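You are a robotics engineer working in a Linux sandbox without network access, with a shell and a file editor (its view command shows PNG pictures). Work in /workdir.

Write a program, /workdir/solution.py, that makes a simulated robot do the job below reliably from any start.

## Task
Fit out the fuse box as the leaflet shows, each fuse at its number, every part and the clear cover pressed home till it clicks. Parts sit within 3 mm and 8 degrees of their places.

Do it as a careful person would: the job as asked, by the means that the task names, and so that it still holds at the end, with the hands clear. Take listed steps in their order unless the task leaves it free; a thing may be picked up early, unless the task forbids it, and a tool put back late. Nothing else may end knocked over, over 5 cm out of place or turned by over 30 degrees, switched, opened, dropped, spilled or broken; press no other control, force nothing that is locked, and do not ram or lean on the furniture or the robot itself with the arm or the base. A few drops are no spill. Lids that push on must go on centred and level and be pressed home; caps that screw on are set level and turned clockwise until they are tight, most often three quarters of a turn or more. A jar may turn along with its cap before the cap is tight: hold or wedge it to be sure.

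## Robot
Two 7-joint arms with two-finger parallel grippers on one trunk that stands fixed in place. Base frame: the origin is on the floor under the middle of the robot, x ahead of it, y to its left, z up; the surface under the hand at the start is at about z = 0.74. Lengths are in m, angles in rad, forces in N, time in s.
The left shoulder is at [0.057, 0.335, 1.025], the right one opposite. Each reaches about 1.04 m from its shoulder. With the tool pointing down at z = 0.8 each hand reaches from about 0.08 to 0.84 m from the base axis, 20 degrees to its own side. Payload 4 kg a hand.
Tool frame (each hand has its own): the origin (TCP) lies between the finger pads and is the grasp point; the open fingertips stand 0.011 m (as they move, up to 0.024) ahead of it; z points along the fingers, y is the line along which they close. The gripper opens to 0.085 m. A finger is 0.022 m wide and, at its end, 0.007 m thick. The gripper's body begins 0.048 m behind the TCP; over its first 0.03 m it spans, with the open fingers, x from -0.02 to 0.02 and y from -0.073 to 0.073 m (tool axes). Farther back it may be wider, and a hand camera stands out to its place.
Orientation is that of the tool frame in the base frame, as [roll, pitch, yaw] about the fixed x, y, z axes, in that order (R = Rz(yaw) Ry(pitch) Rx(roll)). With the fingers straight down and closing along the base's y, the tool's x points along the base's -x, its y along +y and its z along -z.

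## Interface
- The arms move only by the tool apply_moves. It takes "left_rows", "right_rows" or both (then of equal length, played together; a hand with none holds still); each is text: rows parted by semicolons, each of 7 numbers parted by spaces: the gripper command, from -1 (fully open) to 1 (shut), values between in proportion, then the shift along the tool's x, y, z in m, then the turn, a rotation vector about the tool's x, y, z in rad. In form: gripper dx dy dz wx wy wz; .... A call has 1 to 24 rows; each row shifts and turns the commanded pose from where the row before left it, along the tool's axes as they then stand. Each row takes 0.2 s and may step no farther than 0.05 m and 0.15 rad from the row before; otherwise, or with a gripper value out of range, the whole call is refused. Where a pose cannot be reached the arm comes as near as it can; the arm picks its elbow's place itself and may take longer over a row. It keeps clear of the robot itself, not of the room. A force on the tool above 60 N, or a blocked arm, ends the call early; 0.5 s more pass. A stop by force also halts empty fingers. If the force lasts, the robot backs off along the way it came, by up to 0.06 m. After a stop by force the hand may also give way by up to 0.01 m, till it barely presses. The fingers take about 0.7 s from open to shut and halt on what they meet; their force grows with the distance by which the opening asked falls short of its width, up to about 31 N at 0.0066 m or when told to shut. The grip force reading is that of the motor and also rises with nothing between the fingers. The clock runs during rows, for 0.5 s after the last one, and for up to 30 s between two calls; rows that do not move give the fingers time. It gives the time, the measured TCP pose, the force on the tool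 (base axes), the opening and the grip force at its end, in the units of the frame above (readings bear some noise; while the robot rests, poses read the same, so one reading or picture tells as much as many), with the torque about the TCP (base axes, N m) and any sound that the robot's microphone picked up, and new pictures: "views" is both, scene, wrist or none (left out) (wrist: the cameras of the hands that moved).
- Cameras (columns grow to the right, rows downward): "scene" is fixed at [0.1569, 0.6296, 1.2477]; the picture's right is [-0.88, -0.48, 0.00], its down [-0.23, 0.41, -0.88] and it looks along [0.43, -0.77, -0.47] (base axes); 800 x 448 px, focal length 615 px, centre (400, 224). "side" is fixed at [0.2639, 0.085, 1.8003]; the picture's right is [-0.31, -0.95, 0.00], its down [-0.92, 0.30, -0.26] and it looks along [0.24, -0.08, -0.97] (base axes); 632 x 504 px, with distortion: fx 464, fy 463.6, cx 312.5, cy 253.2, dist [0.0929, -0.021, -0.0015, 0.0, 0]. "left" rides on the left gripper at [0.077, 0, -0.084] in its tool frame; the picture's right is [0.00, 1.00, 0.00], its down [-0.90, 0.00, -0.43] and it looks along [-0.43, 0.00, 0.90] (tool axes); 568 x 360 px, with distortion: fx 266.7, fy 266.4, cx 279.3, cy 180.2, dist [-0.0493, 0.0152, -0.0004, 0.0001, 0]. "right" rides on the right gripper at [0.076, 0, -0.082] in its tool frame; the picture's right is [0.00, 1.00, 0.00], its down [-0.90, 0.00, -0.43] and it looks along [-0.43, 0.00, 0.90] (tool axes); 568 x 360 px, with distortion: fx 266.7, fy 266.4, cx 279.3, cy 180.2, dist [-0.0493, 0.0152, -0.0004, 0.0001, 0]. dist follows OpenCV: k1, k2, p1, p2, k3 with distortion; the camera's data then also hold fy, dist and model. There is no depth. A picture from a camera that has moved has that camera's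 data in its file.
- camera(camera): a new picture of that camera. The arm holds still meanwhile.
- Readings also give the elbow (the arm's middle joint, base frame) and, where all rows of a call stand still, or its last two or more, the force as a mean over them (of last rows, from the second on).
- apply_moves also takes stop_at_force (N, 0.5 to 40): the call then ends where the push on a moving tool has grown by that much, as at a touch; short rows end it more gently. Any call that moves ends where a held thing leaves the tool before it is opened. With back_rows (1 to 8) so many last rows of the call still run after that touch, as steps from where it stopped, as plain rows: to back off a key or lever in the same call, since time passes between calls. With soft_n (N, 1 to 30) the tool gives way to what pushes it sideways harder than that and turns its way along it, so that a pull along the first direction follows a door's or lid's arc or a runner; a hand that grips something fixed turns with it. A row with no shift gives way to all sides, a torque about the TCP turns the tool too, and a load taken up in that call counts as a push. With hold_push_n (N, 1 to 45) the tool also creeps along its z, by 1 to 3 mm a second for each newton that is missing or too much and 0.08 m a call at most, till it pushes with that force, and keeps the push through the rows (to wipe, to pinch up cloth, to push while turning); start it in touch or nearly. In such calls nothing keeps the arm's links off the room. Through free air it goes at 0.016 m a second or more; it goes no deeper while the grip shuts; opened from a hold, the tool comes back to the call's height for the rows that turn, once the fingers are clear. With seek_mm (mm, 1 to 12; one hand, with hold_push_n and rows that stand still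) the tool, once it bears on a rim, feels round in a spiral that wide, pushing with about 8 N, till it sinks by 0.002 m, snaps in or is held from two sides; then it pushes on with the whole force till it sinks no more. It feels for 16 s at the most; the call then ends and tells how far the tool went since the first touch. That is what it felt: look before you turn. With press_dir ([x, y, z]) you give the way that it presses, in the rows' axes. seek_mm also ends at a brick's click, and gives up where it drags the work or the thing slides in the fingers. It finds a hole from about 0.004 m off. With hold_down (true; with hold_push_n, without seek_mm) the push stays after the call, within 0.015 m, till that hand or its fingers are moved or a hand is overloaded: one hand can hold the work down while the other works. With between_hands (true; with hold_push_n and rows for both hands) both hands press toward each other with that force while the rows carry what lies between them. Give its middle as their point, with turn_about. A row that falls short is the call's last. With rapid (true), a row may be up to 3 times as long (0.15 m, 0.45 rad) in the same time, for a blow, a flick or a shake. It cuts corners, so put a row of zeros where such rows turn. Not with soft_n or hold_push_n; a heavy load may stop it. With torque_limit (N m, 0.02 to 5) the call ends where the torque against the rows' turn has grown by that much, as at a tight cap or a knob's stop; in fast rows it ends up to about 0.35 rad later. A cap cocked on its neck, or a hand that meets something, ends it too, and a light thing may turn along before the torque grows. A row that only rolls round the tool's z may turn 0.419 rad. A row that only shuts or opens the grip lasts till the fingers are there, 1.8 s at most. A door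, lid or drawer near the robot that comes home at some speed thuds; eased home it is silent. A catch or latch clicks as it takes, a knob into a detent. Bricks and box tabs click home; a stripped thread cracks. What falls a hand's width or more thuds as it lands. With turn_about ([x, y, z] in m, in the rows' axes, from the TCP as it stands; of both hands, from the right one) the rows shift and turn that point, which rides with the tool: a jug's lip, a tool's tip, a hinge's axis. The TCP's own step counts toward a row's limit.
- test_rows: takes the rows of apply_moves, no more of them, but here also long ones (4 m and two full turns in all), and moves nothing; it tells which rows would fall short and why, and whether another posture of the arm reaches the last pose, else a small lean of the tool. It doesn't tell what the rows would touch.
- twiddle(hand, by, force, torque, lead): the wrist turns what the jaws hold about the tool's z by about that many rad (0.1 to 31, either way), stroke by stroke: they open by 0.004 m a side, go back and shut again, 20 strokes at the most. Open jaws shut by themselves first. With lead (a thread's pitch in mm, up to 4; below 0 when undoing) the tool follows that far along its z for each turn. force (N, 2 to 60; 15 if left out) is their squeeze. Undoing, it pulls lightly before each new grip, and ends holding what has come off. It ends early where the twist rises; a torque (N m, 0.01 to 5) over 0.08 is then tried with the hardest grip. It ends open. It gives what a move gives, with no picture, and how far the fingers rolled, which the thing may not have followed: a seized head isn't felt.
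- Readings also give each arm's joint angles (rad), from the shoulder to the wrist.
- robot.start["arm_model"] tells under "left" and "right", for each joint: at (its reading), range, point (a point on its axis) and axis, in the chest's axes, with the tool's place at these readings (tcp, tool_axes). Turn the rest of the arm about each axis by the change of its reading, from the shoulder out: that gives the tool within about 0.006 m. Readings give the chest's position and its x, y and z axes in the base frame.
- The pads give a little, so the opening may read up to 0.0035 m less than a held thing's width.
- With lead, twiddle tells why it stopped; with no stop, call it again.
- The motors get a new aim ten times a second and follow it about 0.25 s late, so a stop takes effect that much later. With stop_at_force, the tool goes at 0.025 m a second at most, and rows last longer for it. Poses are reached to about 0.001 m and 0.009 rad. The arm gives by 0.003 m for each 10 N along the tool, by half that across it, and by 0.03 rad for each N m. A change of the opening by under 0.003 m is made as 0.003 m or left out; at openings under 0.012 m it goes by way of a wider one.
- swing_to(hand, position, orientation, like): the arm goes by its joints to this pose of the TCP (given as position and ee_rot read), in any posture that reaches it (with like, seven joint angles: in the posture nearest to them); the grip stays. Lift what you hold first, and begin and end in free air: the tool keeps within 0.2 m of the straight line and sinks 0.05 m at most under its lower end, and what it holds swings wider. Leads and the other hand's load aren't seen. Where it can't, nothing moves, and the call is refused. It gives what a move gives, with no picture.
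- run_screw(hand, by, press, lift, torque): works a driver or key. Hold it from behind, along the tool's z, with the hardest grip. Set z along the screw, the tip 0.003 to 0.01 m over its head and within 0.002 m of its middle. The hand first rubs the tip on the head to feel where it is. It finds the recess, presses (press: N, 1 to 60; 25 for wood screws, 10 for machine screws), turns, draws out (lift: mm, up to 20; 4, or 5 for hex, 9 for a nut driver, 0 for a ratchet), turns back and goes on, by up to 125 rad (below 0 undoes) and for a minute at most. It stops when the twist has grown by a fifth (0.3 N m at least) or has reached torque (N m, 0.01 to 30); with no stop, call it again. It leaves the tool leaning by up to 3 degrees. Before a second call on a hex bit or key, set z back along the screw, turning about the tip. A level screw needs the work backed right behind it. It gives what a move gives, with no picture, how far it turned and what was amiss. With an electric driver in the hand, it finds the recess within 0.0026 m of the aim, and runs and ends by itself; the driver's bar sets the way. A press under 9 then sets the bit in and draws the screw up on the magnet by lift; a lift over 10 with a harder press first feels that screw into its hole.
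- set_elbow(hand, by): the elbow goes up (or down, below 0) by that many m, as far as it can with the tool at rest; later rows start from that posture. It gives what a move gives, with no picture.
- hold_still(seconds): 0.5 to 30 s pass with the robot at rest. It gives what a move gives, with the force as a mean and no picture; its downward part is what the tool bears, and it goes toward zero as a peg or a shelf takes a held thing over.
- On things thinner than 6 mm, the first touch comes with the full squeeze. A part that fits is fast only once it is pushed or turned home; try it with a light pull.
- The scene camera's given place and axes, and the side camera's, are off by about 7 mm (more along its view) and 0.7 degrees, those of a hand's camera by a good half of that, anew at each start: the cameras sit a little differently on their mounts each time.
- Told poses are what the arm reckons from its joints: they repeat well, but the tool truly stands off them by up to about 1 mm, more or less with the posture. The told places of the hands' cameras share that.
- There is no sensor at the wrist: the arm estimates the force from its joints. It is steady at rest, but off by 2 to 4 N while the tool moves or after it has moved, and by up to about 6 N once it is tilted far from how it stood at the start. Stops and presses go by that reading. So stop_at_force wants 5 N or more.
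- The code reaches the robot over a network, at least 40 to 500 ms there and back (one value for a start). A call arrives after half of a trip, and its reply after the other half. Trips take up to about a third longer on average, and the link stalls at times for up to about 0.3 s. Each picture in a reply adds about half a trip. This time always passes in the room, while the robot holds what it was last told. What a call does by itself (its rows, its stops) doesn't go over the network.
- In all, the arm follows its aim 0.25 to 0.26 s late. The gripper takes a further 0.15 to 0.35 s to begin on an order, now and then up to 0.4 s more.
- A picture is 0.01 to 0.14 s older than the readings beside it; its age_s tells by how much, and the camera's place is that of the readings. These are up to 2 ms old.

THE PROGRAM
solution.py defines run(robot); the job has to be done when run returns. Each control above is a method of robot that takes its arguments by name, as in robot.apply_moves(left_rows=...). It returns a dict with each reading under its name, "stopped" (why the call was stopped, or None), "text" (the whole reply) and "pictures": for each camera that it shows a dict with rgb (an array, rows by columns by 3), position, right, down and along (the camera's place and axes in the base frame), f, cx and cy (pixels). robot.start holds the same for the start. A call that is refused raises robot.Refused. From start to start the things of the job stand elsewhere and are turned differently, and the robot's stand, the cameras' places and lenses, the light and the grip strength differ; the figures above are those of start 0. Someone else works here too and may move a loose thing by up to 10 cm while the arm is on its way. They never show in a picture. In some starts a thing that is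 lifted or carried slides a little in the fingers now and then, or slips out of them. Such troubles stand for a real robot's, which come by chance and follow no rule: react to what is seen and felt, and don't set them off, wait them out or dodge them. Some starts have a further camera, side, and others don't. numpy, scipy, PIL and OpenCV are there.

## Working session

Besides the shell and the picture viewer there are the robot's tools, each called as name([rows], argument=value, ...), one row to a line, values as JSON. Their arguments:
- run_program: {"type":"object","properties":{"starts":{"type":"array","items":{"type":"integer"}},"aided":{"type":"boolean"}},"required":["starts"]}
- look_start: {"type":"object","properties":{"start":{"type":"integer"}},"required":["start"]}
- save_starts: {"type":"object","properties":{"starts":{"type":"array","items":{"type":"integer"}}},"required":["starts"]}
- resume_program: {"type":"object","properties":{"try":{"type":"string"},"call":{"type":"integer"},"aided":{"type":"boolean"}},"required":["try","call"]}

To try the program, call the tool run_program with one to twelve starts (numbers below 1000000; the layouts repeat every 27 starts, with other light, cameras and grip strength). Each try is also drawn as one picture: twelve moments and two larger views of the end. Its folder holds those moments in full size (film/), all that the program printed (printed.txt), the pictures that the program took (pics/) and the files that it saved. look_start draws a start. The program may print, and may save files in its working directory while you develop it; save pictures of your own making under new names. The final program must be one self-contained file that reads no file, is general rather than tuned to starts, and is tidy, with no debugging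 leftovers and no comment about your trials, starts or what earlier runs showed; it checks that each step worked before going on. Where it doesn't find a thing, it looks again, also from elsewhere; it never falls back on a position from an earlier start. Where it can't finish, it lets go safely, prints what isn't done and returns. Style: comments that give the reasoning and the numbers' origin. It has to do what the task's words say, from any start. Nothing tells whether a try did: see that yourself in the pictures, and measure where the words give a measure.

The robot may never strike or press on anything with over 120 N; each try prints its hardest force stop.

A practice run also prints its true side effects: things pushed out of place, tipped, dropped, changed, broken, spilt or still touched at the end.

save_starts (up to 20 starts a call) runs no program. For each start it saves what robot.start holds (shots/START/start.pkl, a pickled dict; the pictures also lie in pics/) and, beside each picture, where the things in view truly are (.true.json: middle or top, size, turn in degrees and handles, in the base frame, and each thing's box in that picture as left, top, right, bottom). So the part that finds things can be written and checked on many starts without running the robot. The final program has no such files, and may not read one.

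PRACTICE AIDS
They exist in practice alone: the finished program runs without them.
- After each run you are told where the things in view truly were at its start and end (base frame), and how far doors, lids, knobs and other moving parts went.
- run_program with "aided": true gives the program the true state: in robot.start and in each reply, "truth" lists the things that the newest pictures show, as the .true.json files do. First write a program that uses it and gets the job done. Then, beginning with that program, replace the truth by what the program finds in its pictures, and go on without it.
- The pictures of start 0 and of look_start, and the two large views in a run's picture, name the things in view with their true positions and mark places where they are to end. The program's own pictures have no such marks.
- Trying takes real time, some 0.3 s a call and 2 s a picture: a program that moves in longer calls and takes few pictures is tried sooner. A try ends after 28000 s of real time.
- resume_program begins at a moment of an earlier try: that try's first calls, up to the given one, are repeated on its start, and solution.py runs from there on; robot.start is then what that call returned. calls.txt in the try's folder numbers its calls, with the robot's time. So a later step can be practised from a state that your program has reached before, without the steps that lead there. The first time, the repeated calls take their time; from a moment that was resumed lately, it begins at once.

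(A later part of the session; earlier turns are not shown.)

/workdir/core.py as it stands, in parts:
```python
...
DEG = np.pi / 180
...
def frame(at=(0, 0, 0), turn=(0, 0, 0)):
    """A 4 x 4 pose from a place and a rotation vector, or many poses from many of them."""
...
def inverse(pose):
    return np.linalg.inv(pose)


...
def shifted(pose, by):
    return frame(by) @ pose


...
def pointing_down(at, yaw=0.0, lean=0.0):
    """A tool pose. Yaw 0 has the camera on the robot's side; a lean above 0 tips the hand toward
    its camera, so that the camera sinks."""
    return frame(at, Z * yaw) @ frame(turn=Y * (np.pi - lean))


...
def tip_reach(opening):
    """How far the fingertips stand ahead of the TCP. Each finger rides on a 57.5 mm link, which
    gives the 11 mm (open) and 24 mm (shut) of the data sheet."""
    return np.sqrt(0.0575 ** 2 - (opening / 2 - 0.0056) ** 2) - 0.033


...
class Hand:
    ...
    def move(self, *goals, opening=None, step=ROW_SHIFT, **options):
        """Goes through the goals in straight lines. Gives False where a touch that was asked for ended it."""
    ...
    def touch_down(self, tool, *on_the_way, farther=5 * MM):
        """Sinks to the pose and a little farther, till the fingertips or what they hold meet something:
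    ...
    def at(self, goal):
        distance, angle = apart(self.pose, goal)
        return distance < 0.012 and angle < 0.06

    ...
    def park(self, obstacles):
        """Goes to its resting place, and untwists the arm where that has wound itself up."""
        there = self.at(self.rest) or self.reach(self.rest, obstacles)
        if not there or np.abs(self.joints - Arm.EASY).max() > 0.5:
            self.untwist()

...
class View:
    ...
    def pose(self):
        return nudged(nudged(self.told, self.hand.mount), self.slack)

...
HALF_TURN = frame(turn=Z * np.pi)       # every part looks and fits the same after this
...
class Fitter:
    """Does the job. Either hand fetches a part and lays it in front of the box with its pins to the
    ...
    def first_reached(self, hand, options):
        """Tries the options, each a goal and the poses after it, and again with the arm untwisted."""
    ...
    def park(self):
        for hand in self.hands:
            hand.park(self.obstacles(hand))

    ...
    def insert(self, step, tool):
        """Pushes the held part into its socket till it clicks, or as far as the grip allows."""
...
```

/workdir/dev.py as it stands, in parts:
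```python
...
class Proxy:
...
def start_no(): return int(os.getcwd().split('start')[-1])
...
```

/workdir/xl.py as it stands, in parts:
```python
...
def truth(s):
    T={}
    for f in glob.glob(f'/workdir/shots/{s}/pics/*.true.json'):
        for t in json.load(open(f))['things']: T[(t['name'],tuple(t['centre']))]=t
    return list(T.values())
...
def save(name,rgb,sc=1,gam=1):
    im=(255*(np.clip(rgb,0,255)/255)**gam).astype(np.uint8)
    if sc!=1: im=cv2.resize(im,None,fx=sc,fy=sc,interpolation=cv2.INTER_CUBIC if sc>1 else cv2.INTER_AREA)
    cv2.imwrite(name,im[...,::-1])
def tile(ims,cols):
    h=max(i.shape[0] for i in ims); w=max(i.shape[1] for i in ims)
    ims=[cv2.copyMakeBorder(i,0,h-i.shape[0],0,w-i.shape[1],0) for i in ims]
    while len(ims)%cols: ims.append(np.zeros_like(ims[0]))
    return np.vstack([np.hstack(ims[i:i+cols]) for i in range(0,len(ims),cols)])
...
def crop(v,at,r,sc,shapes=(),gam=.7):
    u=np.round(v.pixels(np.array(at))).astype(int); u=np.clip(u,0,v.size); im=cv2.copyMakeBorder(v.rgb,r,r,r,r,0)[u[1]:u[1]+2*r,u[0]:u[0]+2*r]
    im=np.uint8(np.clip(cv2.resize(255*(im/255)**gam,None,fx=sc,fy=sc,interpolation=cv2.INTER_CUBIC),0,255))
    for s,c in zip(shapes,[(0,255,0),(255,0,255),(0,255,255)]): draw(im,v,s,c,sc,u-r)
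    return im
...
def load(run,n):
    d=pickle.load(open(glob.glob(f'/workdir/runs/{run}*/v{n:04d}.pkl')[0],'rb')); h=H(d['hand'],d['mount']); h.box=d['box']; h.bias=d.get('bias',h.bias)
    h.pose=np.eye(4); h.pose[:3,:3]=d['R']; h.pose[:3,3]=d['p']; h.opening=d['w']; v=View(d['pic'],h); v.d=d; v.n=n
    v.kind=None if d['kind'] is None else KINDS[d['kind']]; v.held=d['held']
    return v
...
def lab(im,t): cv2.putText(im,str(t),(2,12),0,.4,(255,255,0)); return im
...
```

```bash
cd /workdir && for r in 027_start6 031_start33 032_start33 033_start33 034_start60 038_start141; do echo == $r; grep -E "^[0-9]+ .* l .*\[ ?5[34][0-9]\.[0-9]? +(29|30)[0-9]\.[0-9]? +7[0-9][0-9]|^## .*red|chosen.*\[ ?5[34][0-9]\.[0-9]? +(29|30)" runs/$r/log.txt | grep -v "touch_down" | cut -c1-130 | head -30; done
cat > tmp/j1.py <<'EOF'
from xl import *
ims=[]
for n in (737,746,750,755,760,772,776,781):
    v=load('041_start168',n); ims.append(lab(crop(v,(.539,.297,.757),40,4,gam=.8),n))
save('tmp/a.png',tile(ims,4))
EOF
PYTHONPATH=. python tmp/j1.py
```

```text
== 027_start6
## 252 t=398 cpu=45 real=739 white relay: the right arm stopped: stopped in row 1 (right hand): the force on the tool passed its l
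## 260 t=412 cpu=46 real=761 white relay: the right arm stopped: stopped in row 1 (right hand): the force on the tool passed its l
## 763 t=1264 cpu=152 real=2233 red 10 A fuse: clicked True True, height 1.3
866 1432s fetch l 1 7 [532.4 305.4 787.1] w31.5 F [ 0. -0.  2.]   
867 1434s fetch/grip l 1 [532.2 305.6 787.2] w19.6 F [-1. -0.  3.]   
## 868 t=1435 cpu=160 real=2505 red 10 A fuse: it slipped out of the fingers
887 1467s fetch l 1 7 [547.3 295.1 785.6] w31.8 F [-0. -3.  2.]   
888 1468s fetch/grip l 1 [547.1 295.1 785.9] w19.6 F [-1. -2.  2.]   
## 889 t=1470 cpu=166 real=2565 red 10 A fuse: it slipped out of the fingers
909 1503s fetch l 1 7 [539.8 301.4 787.5] w31.8 F [ 0. -1.  2.]   
910 1504s fetch/grip l 1 [539.5 301.3 787.8] w19.6 F [-1. -2.  2.]   
## 911 t=1505 cpu=171 real=2625 red 10 A fuse: it slipped out of the fingers
932 1542s fetch l 1 7 [546.5 294.6 785. ] w31.8 F [ 0. -2.  1.]   
933 1544s fetch/grip l 1 [547.  294.7 784.8] w19.6 F [ 2. -1.  1.]   
## 934 t=1545 cpu=176 real=2692 red 10 A fuse: it slipped out of the fingers
955 1579s fetch l 1 7 [547.4 295.4 783.9] w31.8 F [ 0. -2.  2.]   
956 1581s fetch/grip l 1 [547.5 294.8 784.6] w19.6 F [ 1. -4.  3.]   
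## 957 t=1582 cpu=181 real=2750 red 10 A fuse: it slipped out of the fingers
978 1616s fetch l 1 7 [546.4 294.4 785.2] w31.8 F [-1. -2.  2.]   
979 1618s fetch/grip l 1 [546.8 294.2 785.5] w19.6 F [ 1. -2.  3.]   
## 980 t=1619 cpu=186 real=2804 red 10 A fuse: it slipped out of the fingers
1001 1652s fetch l 1 7 [546.9 294.2 785. ] w31.8 F [-0. -2.  2.]   
1002 1654s fetch/grip l 1 [547.3 293.9 785.4] w19.6 F [ 1. -3.  3.]   
## 1003 t=1655 cpu=190 real=2860 red 10 A fuse: it slipped out of the fingers
1022 1684s fetch l 1 7 [539.6 299.8 785.8] w31.8 F [ 0. -1.  1.]   
1023 1685s fetch/grip l 1 [539.9 299.5 785.8] w19.6 F [ 1. -0.  1.]   
## 1024 t=1686 cpu=195 real=2912 red 10 A fuse: it slipped out of the fingers
## 1157 t=1882 cpu=202 real=3195 Not fitted: white relay, white relay, red 10 A fuse
== 031_start33
   chosen axis 0 off 0 lean 21 tilt 8 open 32 tiplow 756.6 aside 8 at [538.5 295.1 787.9]
156 254s persist/fetch/grip l 1 [538.2 295.3 783.3] w20.4 F [-2. -0.  2.]   
## 157 t=255 cpu=42 real=398 red 10 A fuse: it slipped out of the fingers
   chosen axis 0 off 0 lean 40 tilt 0 open 32 tiplow 756.5 aside 8 at [546.3 294.8 784.3]
180 292s persist/fetch/grip l 1 [545.6 294.6 780. ] w19.5 F [-2. -0.  3.]   
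181 293s persist/fetch/rise l 2 [545.6 295.  780.4] w19.5 F [1. 1. 0.]  in row 2 (left hand): the arm was blocked; the commanded p
## 181 t=293 cpu=46 real=445 red 10 A fuse: the left arm stopped: stopped in row 2 (left hand): the arm was blocked; the commanded
182 295s persist/rise l 2 [545.6 295.1 780.3] w19.5 F [0. 1. 0.]  in row 2 (left hand): the arm was blocked; the commanded pose is
## 182 t=295 cpu=46 real=448 red 10 A fuse: the left arm stopped: stopped in row 2 (left hand): the arm was blocked; the commanded
183 296s persist/rise l 2 [545.6 295.2 780.5] w19.5 F [ 2.  1. -2.]  in row 2 (left hand): the arm was blocked; the commanded pose
## 183 t=296 cpu=46 real=450 red 10 A fuse: the left arm stopped: stopped in row 2 (left hand): the arm was blocked; the commanded
184 298s persist/rise l 2 [545.6 295.2 780.7] w19.5 F [ 1.  1. -1.]  in row 2 (left hand): the arm was blocked; the commanded pose
## 184 t=298 cpu=46 real=452 red 10 A fuse: the left arm stopped: stopped in row 2 (left hand): the arm was blocked; the commanded
185 300s persist/rise l 2 [545.6 295.3 780.8] w19.5 F [ 2.  0. -1.]  in row 2 (left hand): the arm was blocked; the commanded pose
## 185 t=300 cpu=46 real=454 red 10 A fuse: the left arm stopped: stopped in row 2 (left hand): the arm was blocked; the commanded
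186 301s persist/rise l 2 [545.3 295.5 781. ] w19.5 F [ 2.  1. -1.]  in row 2 (left hand): the arm was blocked; the commanded pose
## 186 t=301 cpu=46 real=456 red 10 A fuse: the left arm stopped: stopped in row 2 (left hand): the arm was blocked; the commanded
187 303s persist/rise l 2 [545.2 295.6 781.2] w19.5 F [ 1.  1. -1.]  in row 2 (left hand): the arm was blocked; the commanded pose
## 187 t=303 cpu=46 real=458 red 10 A fuse: the left arm stopped: stopped in row 2 (left hand): the arm was blocked; the commanded
188 304s persist/rise l 2 [545.2 295.6 781.4] w19.5 F [ 1.  1. -0.]  in row 2 (left hand): the arm was blocked; the commanded pose
## 188 t=304 cpu=46 real=461 red 10 A fuse: the left arm stopped: stopped in row 2 (left hand): the arm was blocked; the commanded
189 306s persist/rise l 2 [545.4 295.6 781.4] w19.5 F [ 1.  1. -2.]  in row 2 (left hand): the arm was blocked; the commanded pose
## 189 t=306 cpu=46 real=463 red 10 A fuse: the left arm stopped: stopped in row 2 (left hand): the arm was blocked; the commanded
## 189 t=306 cpu=46 real=463 Not fitted: red 10 A fuse
190 308s persist/rise l 2 [545.3 295.7 781.6] w19.5 F [ 2.  1. -0.]  in row 2 (left hand): the arm was blocked; the commanded pose
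## 190 t=308 cpu=46 real=465 parking: the left arm stopped: stopped in row 2 (left hand): the arm was blocked; the commanded pose 
191 309s persist/rise l 2 [545.2 295.8 781.8] w19.5 F [ 2.  1. -1.]  in row 2 (left hand): the arm was blocked; the commanded pose
## 191 t=309 cpu=46 real=467 parking: the left arm stopped: stopped in row 2 (left hand): the arm was blocked; the commanded pose 
192 311s persist/rise l 2 [545.  295.9 782.3] w19.5 F [ 1.  1. -1.]  in row 2 (left hand): the arm was blocked; the commanded pose
## 192 t=311 cpu=46 real=469 parking: the left arm stopped: stopped in row 2 (left hand): the arm was blocked; the commanded pose 
== 032_start33
157 257s  l 12 10 [538.2 295.1 783.9] w19.9 F [  2.  -2. -11.]   
158 260s  l 12 18 [538.2 294.9 784.7] w19.9 F [  4.  -2. -17.]   
159 263s  l 12 18 [538.1 294.7 785. ] w19.9 F [  4.  -2. -20.]   
160 266s  l 12 18 [537.5 294.8 789.9] w19.9 F [ -2.  -2. -15.]   
== 033_start33
157 255s  l 1 [538.8 296.5 783.2] w31.5 F [-1.  0. -1.]   
158 257s  l 3 [539.8 297.2 787.6] w31.5 F [-1.  1. -1.]   
160 260s  l 1 [540.  297.4 778.3] w19.1 F [-2.  0.  4.]   
161 264s  l 17 10 [540.  297.6 778.6] w19.1 F [  0.  -2. -13.]   
162 269s  l 17 10 [539.9 297.9 779.1] w19.1 F [  1.  -2. -15.]   
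163 273s  l 17 18 [540.  298.  779.8] w19.1 F [  1.   1. -21.]   
164 277s  l 17 18 [539.9 297.9 780.5] w19.1 F [  2.   1. -23.]   
165 282s  l 17 18 [540.  297.9 781.4] w19.1 F [  2.  -0. -23.]   
== 034_start60
## 178 t=313 cpu=63 real=512 white relay: the right arm stopped: stopped in row 1 (right hand): the held thing left the tool; the 
## 695 t=1178 cpu=126 real=1790 red 10 A fuse is home
## 875 t=1471 cpu=139 real=2191 red 10 A fuse: it does not lie as was thought
   chosen axis 0 off 0 lean 20 tilt -3 open 32 tiplow 754.5 aside 4 at [536.7 300.  784.4]
901 1510s persist/fetch/take l 1 [536.6 299.9 784.7] w19.5 F [0. 1. 2.]   
902 1511s persist/fetch/take/draw_up l 1 14 [536.5 300.4 785.6] w19.5 F [-1.  0.  2.]  in row 1 (left hand): the force on the tool
903 1515s persist/fetch/take/draw_up l 13 20 [536.2 300.6 789.5] w19.5 F [ -2.   2. -20.]   
## 904 t=1516 cpu=143 real=2253 red 10 A fuse: it slipped out of the fingers
   chosen axis 0 off 0 lean 4 tilt 4 open 32 tiplow 755.2 aside 0 at [539.5 299.2 783. ]
919 1537s persist/fetch l 1 [538.8 299.8 799.9] w32.0 F [ 1.  0. -0.]   
921 1542s persist/fetch/take l 1 [540.1 298.8 781.9] w19.5 F [ 0. -1.  2.]   
922 1543s persist/fetch/take/draw_up l 1 14 [540.1 299.  782.1] w19.5 F [-0. -1.  1.]  in row 1 (left hand): the force on the tool
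923 1546s persist/fetch/take/draw_up l 13 20 [539.6 299.3 786.4] w19.5 F [  1.  -0. -17.]   
## 924 t=1548 cpu=146 real=2288 red 10 A fuse: it slipped out of the fingers
   chosen axis 0 off 0 lean 20 tilt 1 open 32 tiplow 756.3 aside 8 at [538.6 298.8 785.5]
941 1574s persist/fetch/take l 1 [537.7 298.9 784.3] w19.5 F [-0.  0.  0.]   
942 1576s persist/fetch/take/draw_up l 1 14 [537.6 298.9 784.5] w19.5 F [ 0. -0. -0.]  in row 1 (left hand): the force on the tool
943 1579s persist/fetch/take/draw_up l 13 20 [537.  299.4 790. ] w19.5 F [  0.   1. -14.]   
## 944 t=1581 cpu=149 real=2318 red 10 A fuse: it slipped out of the fingers
   chosen axis 0 off 0 lean 2 tilt -2 open 32 tiplow 756.8 aside -0 at [539.2 297.1 783.9]
963 1611s persist/fetch/take l 1 [538.9 297.4 782.3] w19.5 F [-0.  1.  2.]   
964 1612s persist/fetch/take/draw_up l 1 14 [538.8 297.3 782.4] w19.5 F [-1.  1.  2.]  in row 1 (left hand): the force on the tool
965 1616s persist/fetch/take/draw_up l 13 20 [538.4 296.8 785.2] w19.5 F [ -0.  -1. -16.]   
## 966 t=1619 cpu=151 real=2352 red 10 A fuse: it slipped out of the fingers
   chosen axis 0 off 0 lean 1 tilt -1 open 32 tiplow 756.8 aside -0 at [540.4 297.6 783.6]
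985 1650s persist/fetch/take l 1 [540.6 297.2 781.7] w19.5 F [1. 1. 1.]   
986 1651s persist/fetch/take/draw_up l 1 14 [540.6 297.2 781.8] w19.5 F [0. 0. 1.]  in row 1 (left hand): the force on the tool ch
987 1654s persist/fetch/take/draw_up l 13 20 [539.5 297.7 785.1] w19.5 F [  5.   3. -23.]   
## 1024 t=1718 cpu=155 real=2470 red 10 A fuse is home
== 038_start141Traceback (most recent call last):
  File "/workdir/tmp/j1.py", line 1, in <module>
    from xl import *
  File "/workdir/xl.py", line 2, in <module>
    from core import *
  File "/workdir/core.py", line 5, in <module>
    import cv2
ModuleNotFoundError: No module named 'cv2'
```

View /workdir/tmp/a.png

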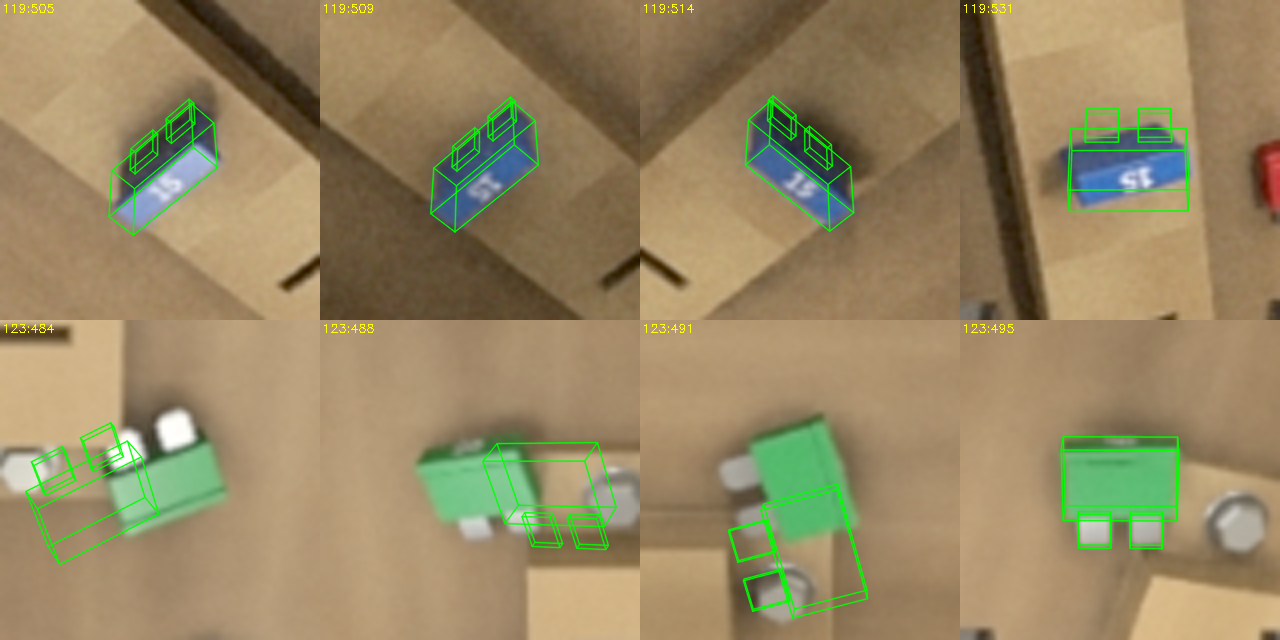

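```bash
cd /workdir && echo $PYTHONPATH; PYTHONPATH=$PYTHONPATH:. python tmp/j1.py; sed -n 1,60p runs/033_start33/solution.py; grep -E "^(15[5-9]|16[0-9]|17[0-5]) |^##" runs/033_start33/log.txt | cut -c1-140 | tail -24;  grep -E "^(98[5-9]|99[0-3]) " runs/034_start60/log.txt | cut -c1-140
```

```text
import sys; sys.path.insert(0,'/workdir')
import dev
from dev import *
def run(robot):
    s=start_no(); run,n={33:('031_start33',156),50:('031_start50',156)}[s]
    F=resumed(robot,run,n); h=F.left; out=[]; at={33:(.539,.298,.759),50:(.543,.187,.759)}[s]
    def tr():
        r=robot.camera(camera='left'); T=r['truth']; T=T['things'] if isinstance(T,dict) else T
        return min(T,key=lambda q:np.linalg.norm(np.array(q['centre'])-at))
    def note(tag):
        t=tr(); out.append(f"{tag} dz {(h.pose[2,3]-z0)*1e3:.1f} w {h.opening*1e3:.1f} F {np.round(h.reply['left_wrist_force'])} {str(h.reply['stopped'])[20:50]} {np.array(t['centre'])*1e3} y{t['yaw']} t{t['tilt']}"); return t
    h.move(opening=.032); z0=h.pose[2,3]; t=note('start')
    yaw=t['yaw']*DEG
    tool=min((pointing_down(np.r_[t['centre'][:2],.7545+tip_reach(.02)],yaw+k*np.pi/2) for k in range(4)),key=lambda T:apart(T,h.pose)[1])
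    h.move(shifted(tool,Z*.006)); h.touch_down(tool); h.move(opening=0); z0=h.pose[2,3]; note('grip')
    def pull(f,a):
        p=h.pose
        goals=[p@frame(X*a*MM*k) for k in (.5,1,1,.5,-.5,-1,-1,-.5)*2]+[p]
        h.move(*goals,hold_push_n=f,press_dir=(Z@p[:3,:3]).tolist()); note(f'{f} {a}')
    for f,a in ((10,4),(10,8),(18,4),(18,8),(18,12),(28,0),(28,8),(40,0),(40,8)):
        pull(f,a)
        if h.pose[2,3]-z0>.015: break
    builtins.print('\n'.join(out))
157 255s  l 1 [538.8 296.5 783.2] w31.5 F [-1.  0. -1.]   
158 257s  l 3 [539.8 297.2 787.6] w31.5 F [-1.  1. -1.]   
159 259s touch_down l 6 6 [539.7 298.1 777.3] w31.5 F [-1.  1.  2.]   
160 260s  l 1 [540.  297.4 778.3] w19.1 F [-2.  0.  4.]   
161 264s  l 17 10 [540.  297.6 778.6] w19.1 F [  0.  -2. -13.]   
162 269s  l 17 10 [539.9 297.9 779.1] w19.1 F [  1.  -2. -15.]   
163 273s  l 17 18 [540.  298.  779.8] w19.1 F [  1.   1. -21.]   
164 277s  l 17 18 [539.9 297.9 780.5] w19.1 F [  2.   1. -23.]   
165 282s  l 17 18 [540.  297.9 781.4] w19.1 F [  2.  -0. -23.]   
166 286s  l 17 28 [539.2 298.5 808.4] w19.1 F [ 0.  0. -2.]   
985 1650s persist/fetch/take l 1 [540.6 297.2 781.7] w19.5 F [1. 1. 1.]   
986 1651s persist/fetch/take/draw_up l 1 14 [540.6 297.2 781.8] w19.5 F [0. 0. 1.]  in row 1 (left hand): the force on the tool changed by a
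987 1654s persist/fetch/take/draw_up l 13 20 [539.5 297.7 785.1] w19.5 F [  5.   3. -23.]   
988 1658s persist/fetch/take/draw_up l 13 28 [540.2 296.6 855.2] w19.5 F [0. 1. 1.]   
989 1659s persist/fetch/take/draw_up/rise l 2 [540.2 296.5 854.7] w19.5 F [0. 1. 1.]   
990 persist/fetch/lay_down/first_reached/can_follow no: left hand would fall short: row 10, 11 (row 10: joint 6, 7 at its end (1 is at the s
992 1665s persist/fetch/lay_down/first_reached l 24 [444.4 117.9 814.3] w19.5 F [-0.  1. -1.]   [ 1.   1.   0.3  1.4  0.3  1.3 -0.7]
993 1668s persist/fetch/lay_down/first_reached l 12 [396.   28.  794.5] w19.5 F [ 0.  0. -1.]   [ 1.3  1.4  0.8  0.9 -0.1  1.8 -2.3]
```

View /workdir/tmp/a.png

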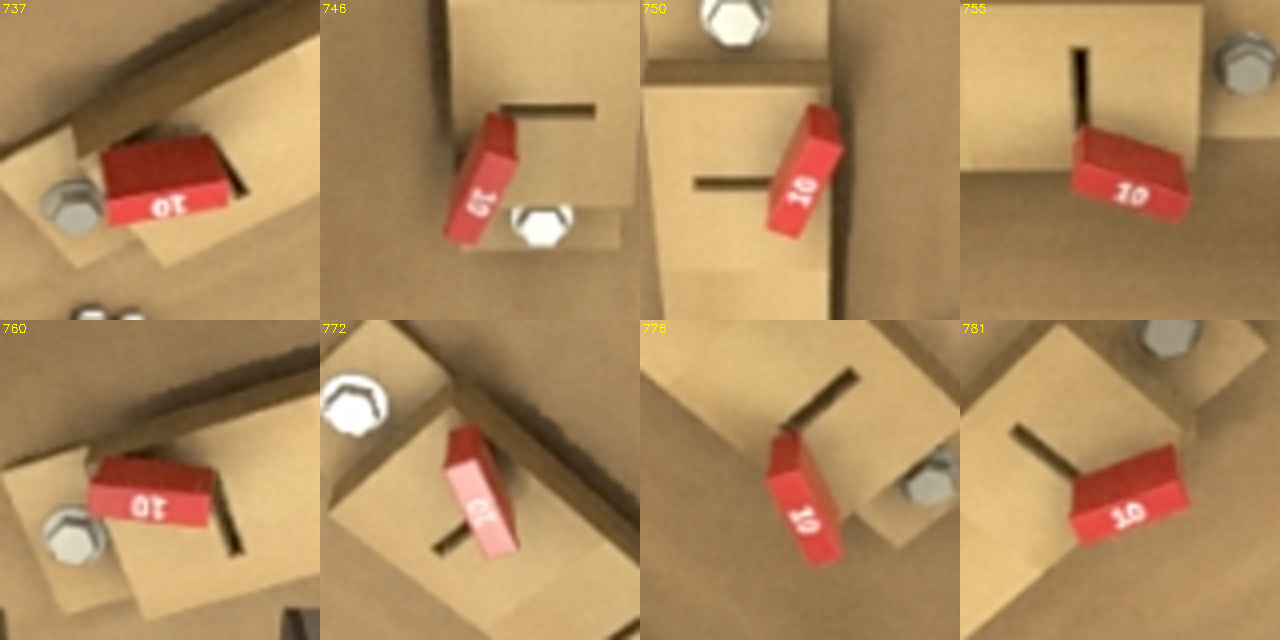

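```bash
cd /workdir && cat > tmp/j2.py <<'EOF'
from xl import *
flat={'fuse':.743,'relay':.747,'flasher':.754,'diode':.745,'igniter':.752,'cover':.753}
for s in range(27):
    for t in truth(s):
        k=t['name'].split()[-1]
        if k in flat and abs(t['centre'][2]-flat[k])>.0015 and not (k=='fuse' and abs(t['centre'][2]-.757)<.0005 and t['tilt']<3 and abs(abs(t['yaw'])-90)%90<2): print(s,t['name'],t['centre'],t['yaw'],t['tilt'],t['foot_top_z'])
EOF
python tmp/j2.py; grep -E "take/draw_up.* (20|28|35) " runs/03[4-9]*/log.txt runs/041*/log.txt | grep -v start168 | cut -c1-170 | sed 's/runs\///; s/log.txt//; s/put_in\///;s/persist\///' | head -50
```

```text
2 blue fifteen amp fuse [0.699, 0.376, 0.745] 7.0 88 [0.739, 0.751]
6 red ten amp fuse [0.539, 0.298, 0.759] -23.0 1 [0.749, 0.768]
7 blue igniter [0.57, -0.337, 0.756] -26.0 101 [0.74, 0.772]
9 black relay [0.67, -0.156, 0.752] -5.0 109 [0.74, 0.765]
10 red ten amp fuse [0.674, 0.08, 0.747] -120.0 88 [0.739, 0.755]
11 yellow twenty amp fuse [0.538, 0.226, 0.746] -90.0 98 [0.74, 0.751]
11 round flasher [0.612, -0.164, 0.757] 93.0 99 [0.739, 0.775]
12 blue fifteen amp fuse [0.64, 0.281, 0.746] 90.0 104 [0.74, 0.752]
14 red ten amp fuse [0.667, 0.181, 0.747] -95.0 108 [0.74, 0.753]
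14 black relay [0.581, -0.218, 0.752] 87.0 90 [0.74, 0.765]
15 green thirty amp fuse [0.667, 0.322, 0.749] -176.0 94 [0.742, 0.756]
15 brown diode [0.593, -0.257, 0.749] 70.0 90 [0.74, 0.758]
20 round flasher [0.705, -0.221, 0.757] -32.0 100 [0.733, 0.781]
21 blue igniter [0.609, -0.503, 0.755] -90.0 90 [0.74, 0.769]
22 yellow twenty amp fuse [0.507, 0.14, 0.746] 175.0 88 [0.739, 0.752]
23 yellow twenty amp fuse [0.543, 0.187, 0.759] -26.0 0 [0.749, 0.769]
23 brown diode [0.668, -0.218, 0.752] 64.0 130 [0.74, 0.764]
25 blue igniter [0.6, -0.262, 0.755] 115.0 94 [0.74, 0.77]
26 blue fifteen amp fuse [0.605, 0.474, 0.745] -180.0 99 [0.74, 0.751]
26 white relay [0.637, -0.118, 0.752] 87.0 90 [0.74, 0.764]
034_start60/:903 1515s fetch/take/draw_up l 13 20 [536.2 300.6 789.5] w19.5 F [ -2.   2. -20.]   
034_start60/:904 1516s fetch/take/draw_up l 13 28 [541.2 297.9 807.5] w0.0 F [1. 0. 1.]  in row 5 (left hand): the held thing left the tool; the comma
034_start60/:923 1546s fetch/take/draw_up l 13 20 [539.6 299.3 786.4] w19.5 F [  1.  -0. -17.]   
034_start60/:924 1548s fetch/take/draw_up l 13 28 [544.2 298.5 805.7] w0.0 F [-0.  0. -0.]  in row 8 (left hand): the held thing left the tool; the co
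034_start60/:943 1579s fetch/take/draw_up l 13 20 [537.  299.4 790. ] w19.5 F [  0.   1. -14.]   
034_start60/:944 1581s fetch/take/draw_up l 13 28 [536.6 300.  807.8] w0.0 F [ 0.  2. -0.]  in row 7 (left hand): the held thing left the tool; the co
034_start60/:965 1616s fetch/take/draw_up l 13 20 [538.4 296.8 785.2] w19.5 F [ -0.  -1. -16.]   
034_start60/:966 1619s fetch/take/draw_up l 13 28 [542.5 299.4 811.5] w0.0 F [-0.  1.  1.]  in row 12 (left hand): the held thing left the tool; the c
034_start60/:987 1654s fetch/take/draw_up l 13 20 [539.5 297.7 785.1] w19.5 F [  5.   3. -23.]   
034_start60/:988 1658s fetch/take/draw_up l 13 28 [540.2 296.6 855.2] w19.5 F [0. 1. 1.]   
034_start77/:820 1247s fetch/take/draw_up l 13 20 [541.8 188.4 786.9] w19.5 F [  3.   3. -15.]   
034_start77/:821 1250s fetch/take/draw_up l 13 28 [541.  188.  809.5] w0.0 F [ 2.  2. -2.]  in row 13 (left hand): the held thing left the tool; the c
034_start77/:840 1276s fetch/take/draw_up l 13 20 [543.  186.5 785.6] w19.5 F [  0.   1. -22.]   
034_start77/:841 1280s fetch/take/draw_up l 13 28 [544.8 185.2 806.1] w19.5 F [ 1.  1. -3.]   
039_start131/:766 1284s fetch/take/draw_up l 13 20 [545.  186.1 804.4] w0.0 F [ 0.  0. -0.]  in row 13 (left hand): the held thing left the tool; the c
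039_start131/:786 1316s fetch/take/draw_up l 13 20 [542.5 186.3 804.3] w0.0 F [ 1. -1.  1.]  in row 10 (left hand): the held thing left the tool; the c
039_start131/:808 1356s fetch/take/draw_up l 13 20 [544.  186.6 783. ] w6.1 F [  6.  -1. -18.]   
039_start131/:809 1359s fetch/take/draw_up l 13 28 [542.3 185.1 788.9] w6.4 F [  8.  -2. -25.]   
039_start131/:810 1363s fetch/take/draw_up l 13 35 [543.8 186.5 873.7] w6.1 F [-1.  0. -1.]   
```

```bash
cd /workdir && cat > solution.py <<'EOF'
import sys; sys.path.insert(0,'/workdir')
import dev
from dev import *
def run(robot):
    s=start_no(); k=(s//27)%6; at={6:(.539,.298,.759),23:(.543,.187,.759)}[s%27]
    F=Fitter(Proxy(robot)); h=F.left; out=[]
    def tr():
        r=robot.camera(camera='left'); T=r['truth']; T=T['things'] if isinstance(T,dict) else T
        return min(T,key=lambda q:np.linalg.norm(np.array(q['centre'])-at))
    def note(tag):
        t=tr(); out.append(f"{tag} d {(h.pose[:3,3]-p0[:3,3])*1e3} w {h.opening*1e3:.1f} F {np.round(h.reply['left_wrist_force'])} T {np.round(h.reply['left_torque'],2).tolist()} {str(h.reply['stopped'] or '')[28:55]} {np.array(t['centre'])*1e3} y{t['yaw']} t{t['tilt']}"); return t
    F.park(); yaw={6:-23,23:-26}[s%27]*DEG
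    axis=k%2; w=(.0196,.0056)[axis]
    tool=pointing_down(np.r_[at[:2],.7555+tip_reach(w)],yaw+axis*np.pi/2)
    h.asked=w+.012; tools=[tool,tool@HALF_TURN]
    n=F.first_reached(h,[(shifted(T,Z*.07),T) for T in tools]); tool=tools[n]
    h.move(shifted(tool,Z*.006)); h.touch_down(tool); h.move(opening=0); p0=h.pose; note(f'k{k} grip')
    def go(tag,steps,f):
        p=h.pose; foot=frame(np.r_[p[:2,3],.755],Z*yaw)
        goals=[foot@st@inverse(foot)@p for st in steps]+[p]
        h.move(*goals,hold_push_n=f,press_dir=p[2,:3].tolist()); note(tag)
        return h.pose[2,3]-p0[2,3]>.012 or h.opening<.002
    for a in (1,2,3,4):
        if k<2: steps=[frame(turn=Z*a*15*DEG*q) for q in (1,-1)]
        elif k<4: steps=[frame(turn=Y*a*9*DEG*q) for q in (1,-1)]
        else: steps=[frame(turn=X*a*9*DEG*q) for q in (1,-1)]
        if go(f'a{a}',steps,8): break
    open('out.txt','w').write('\n'.join(out)+'\n')
EOF
echo ok
```

```text
ok
```

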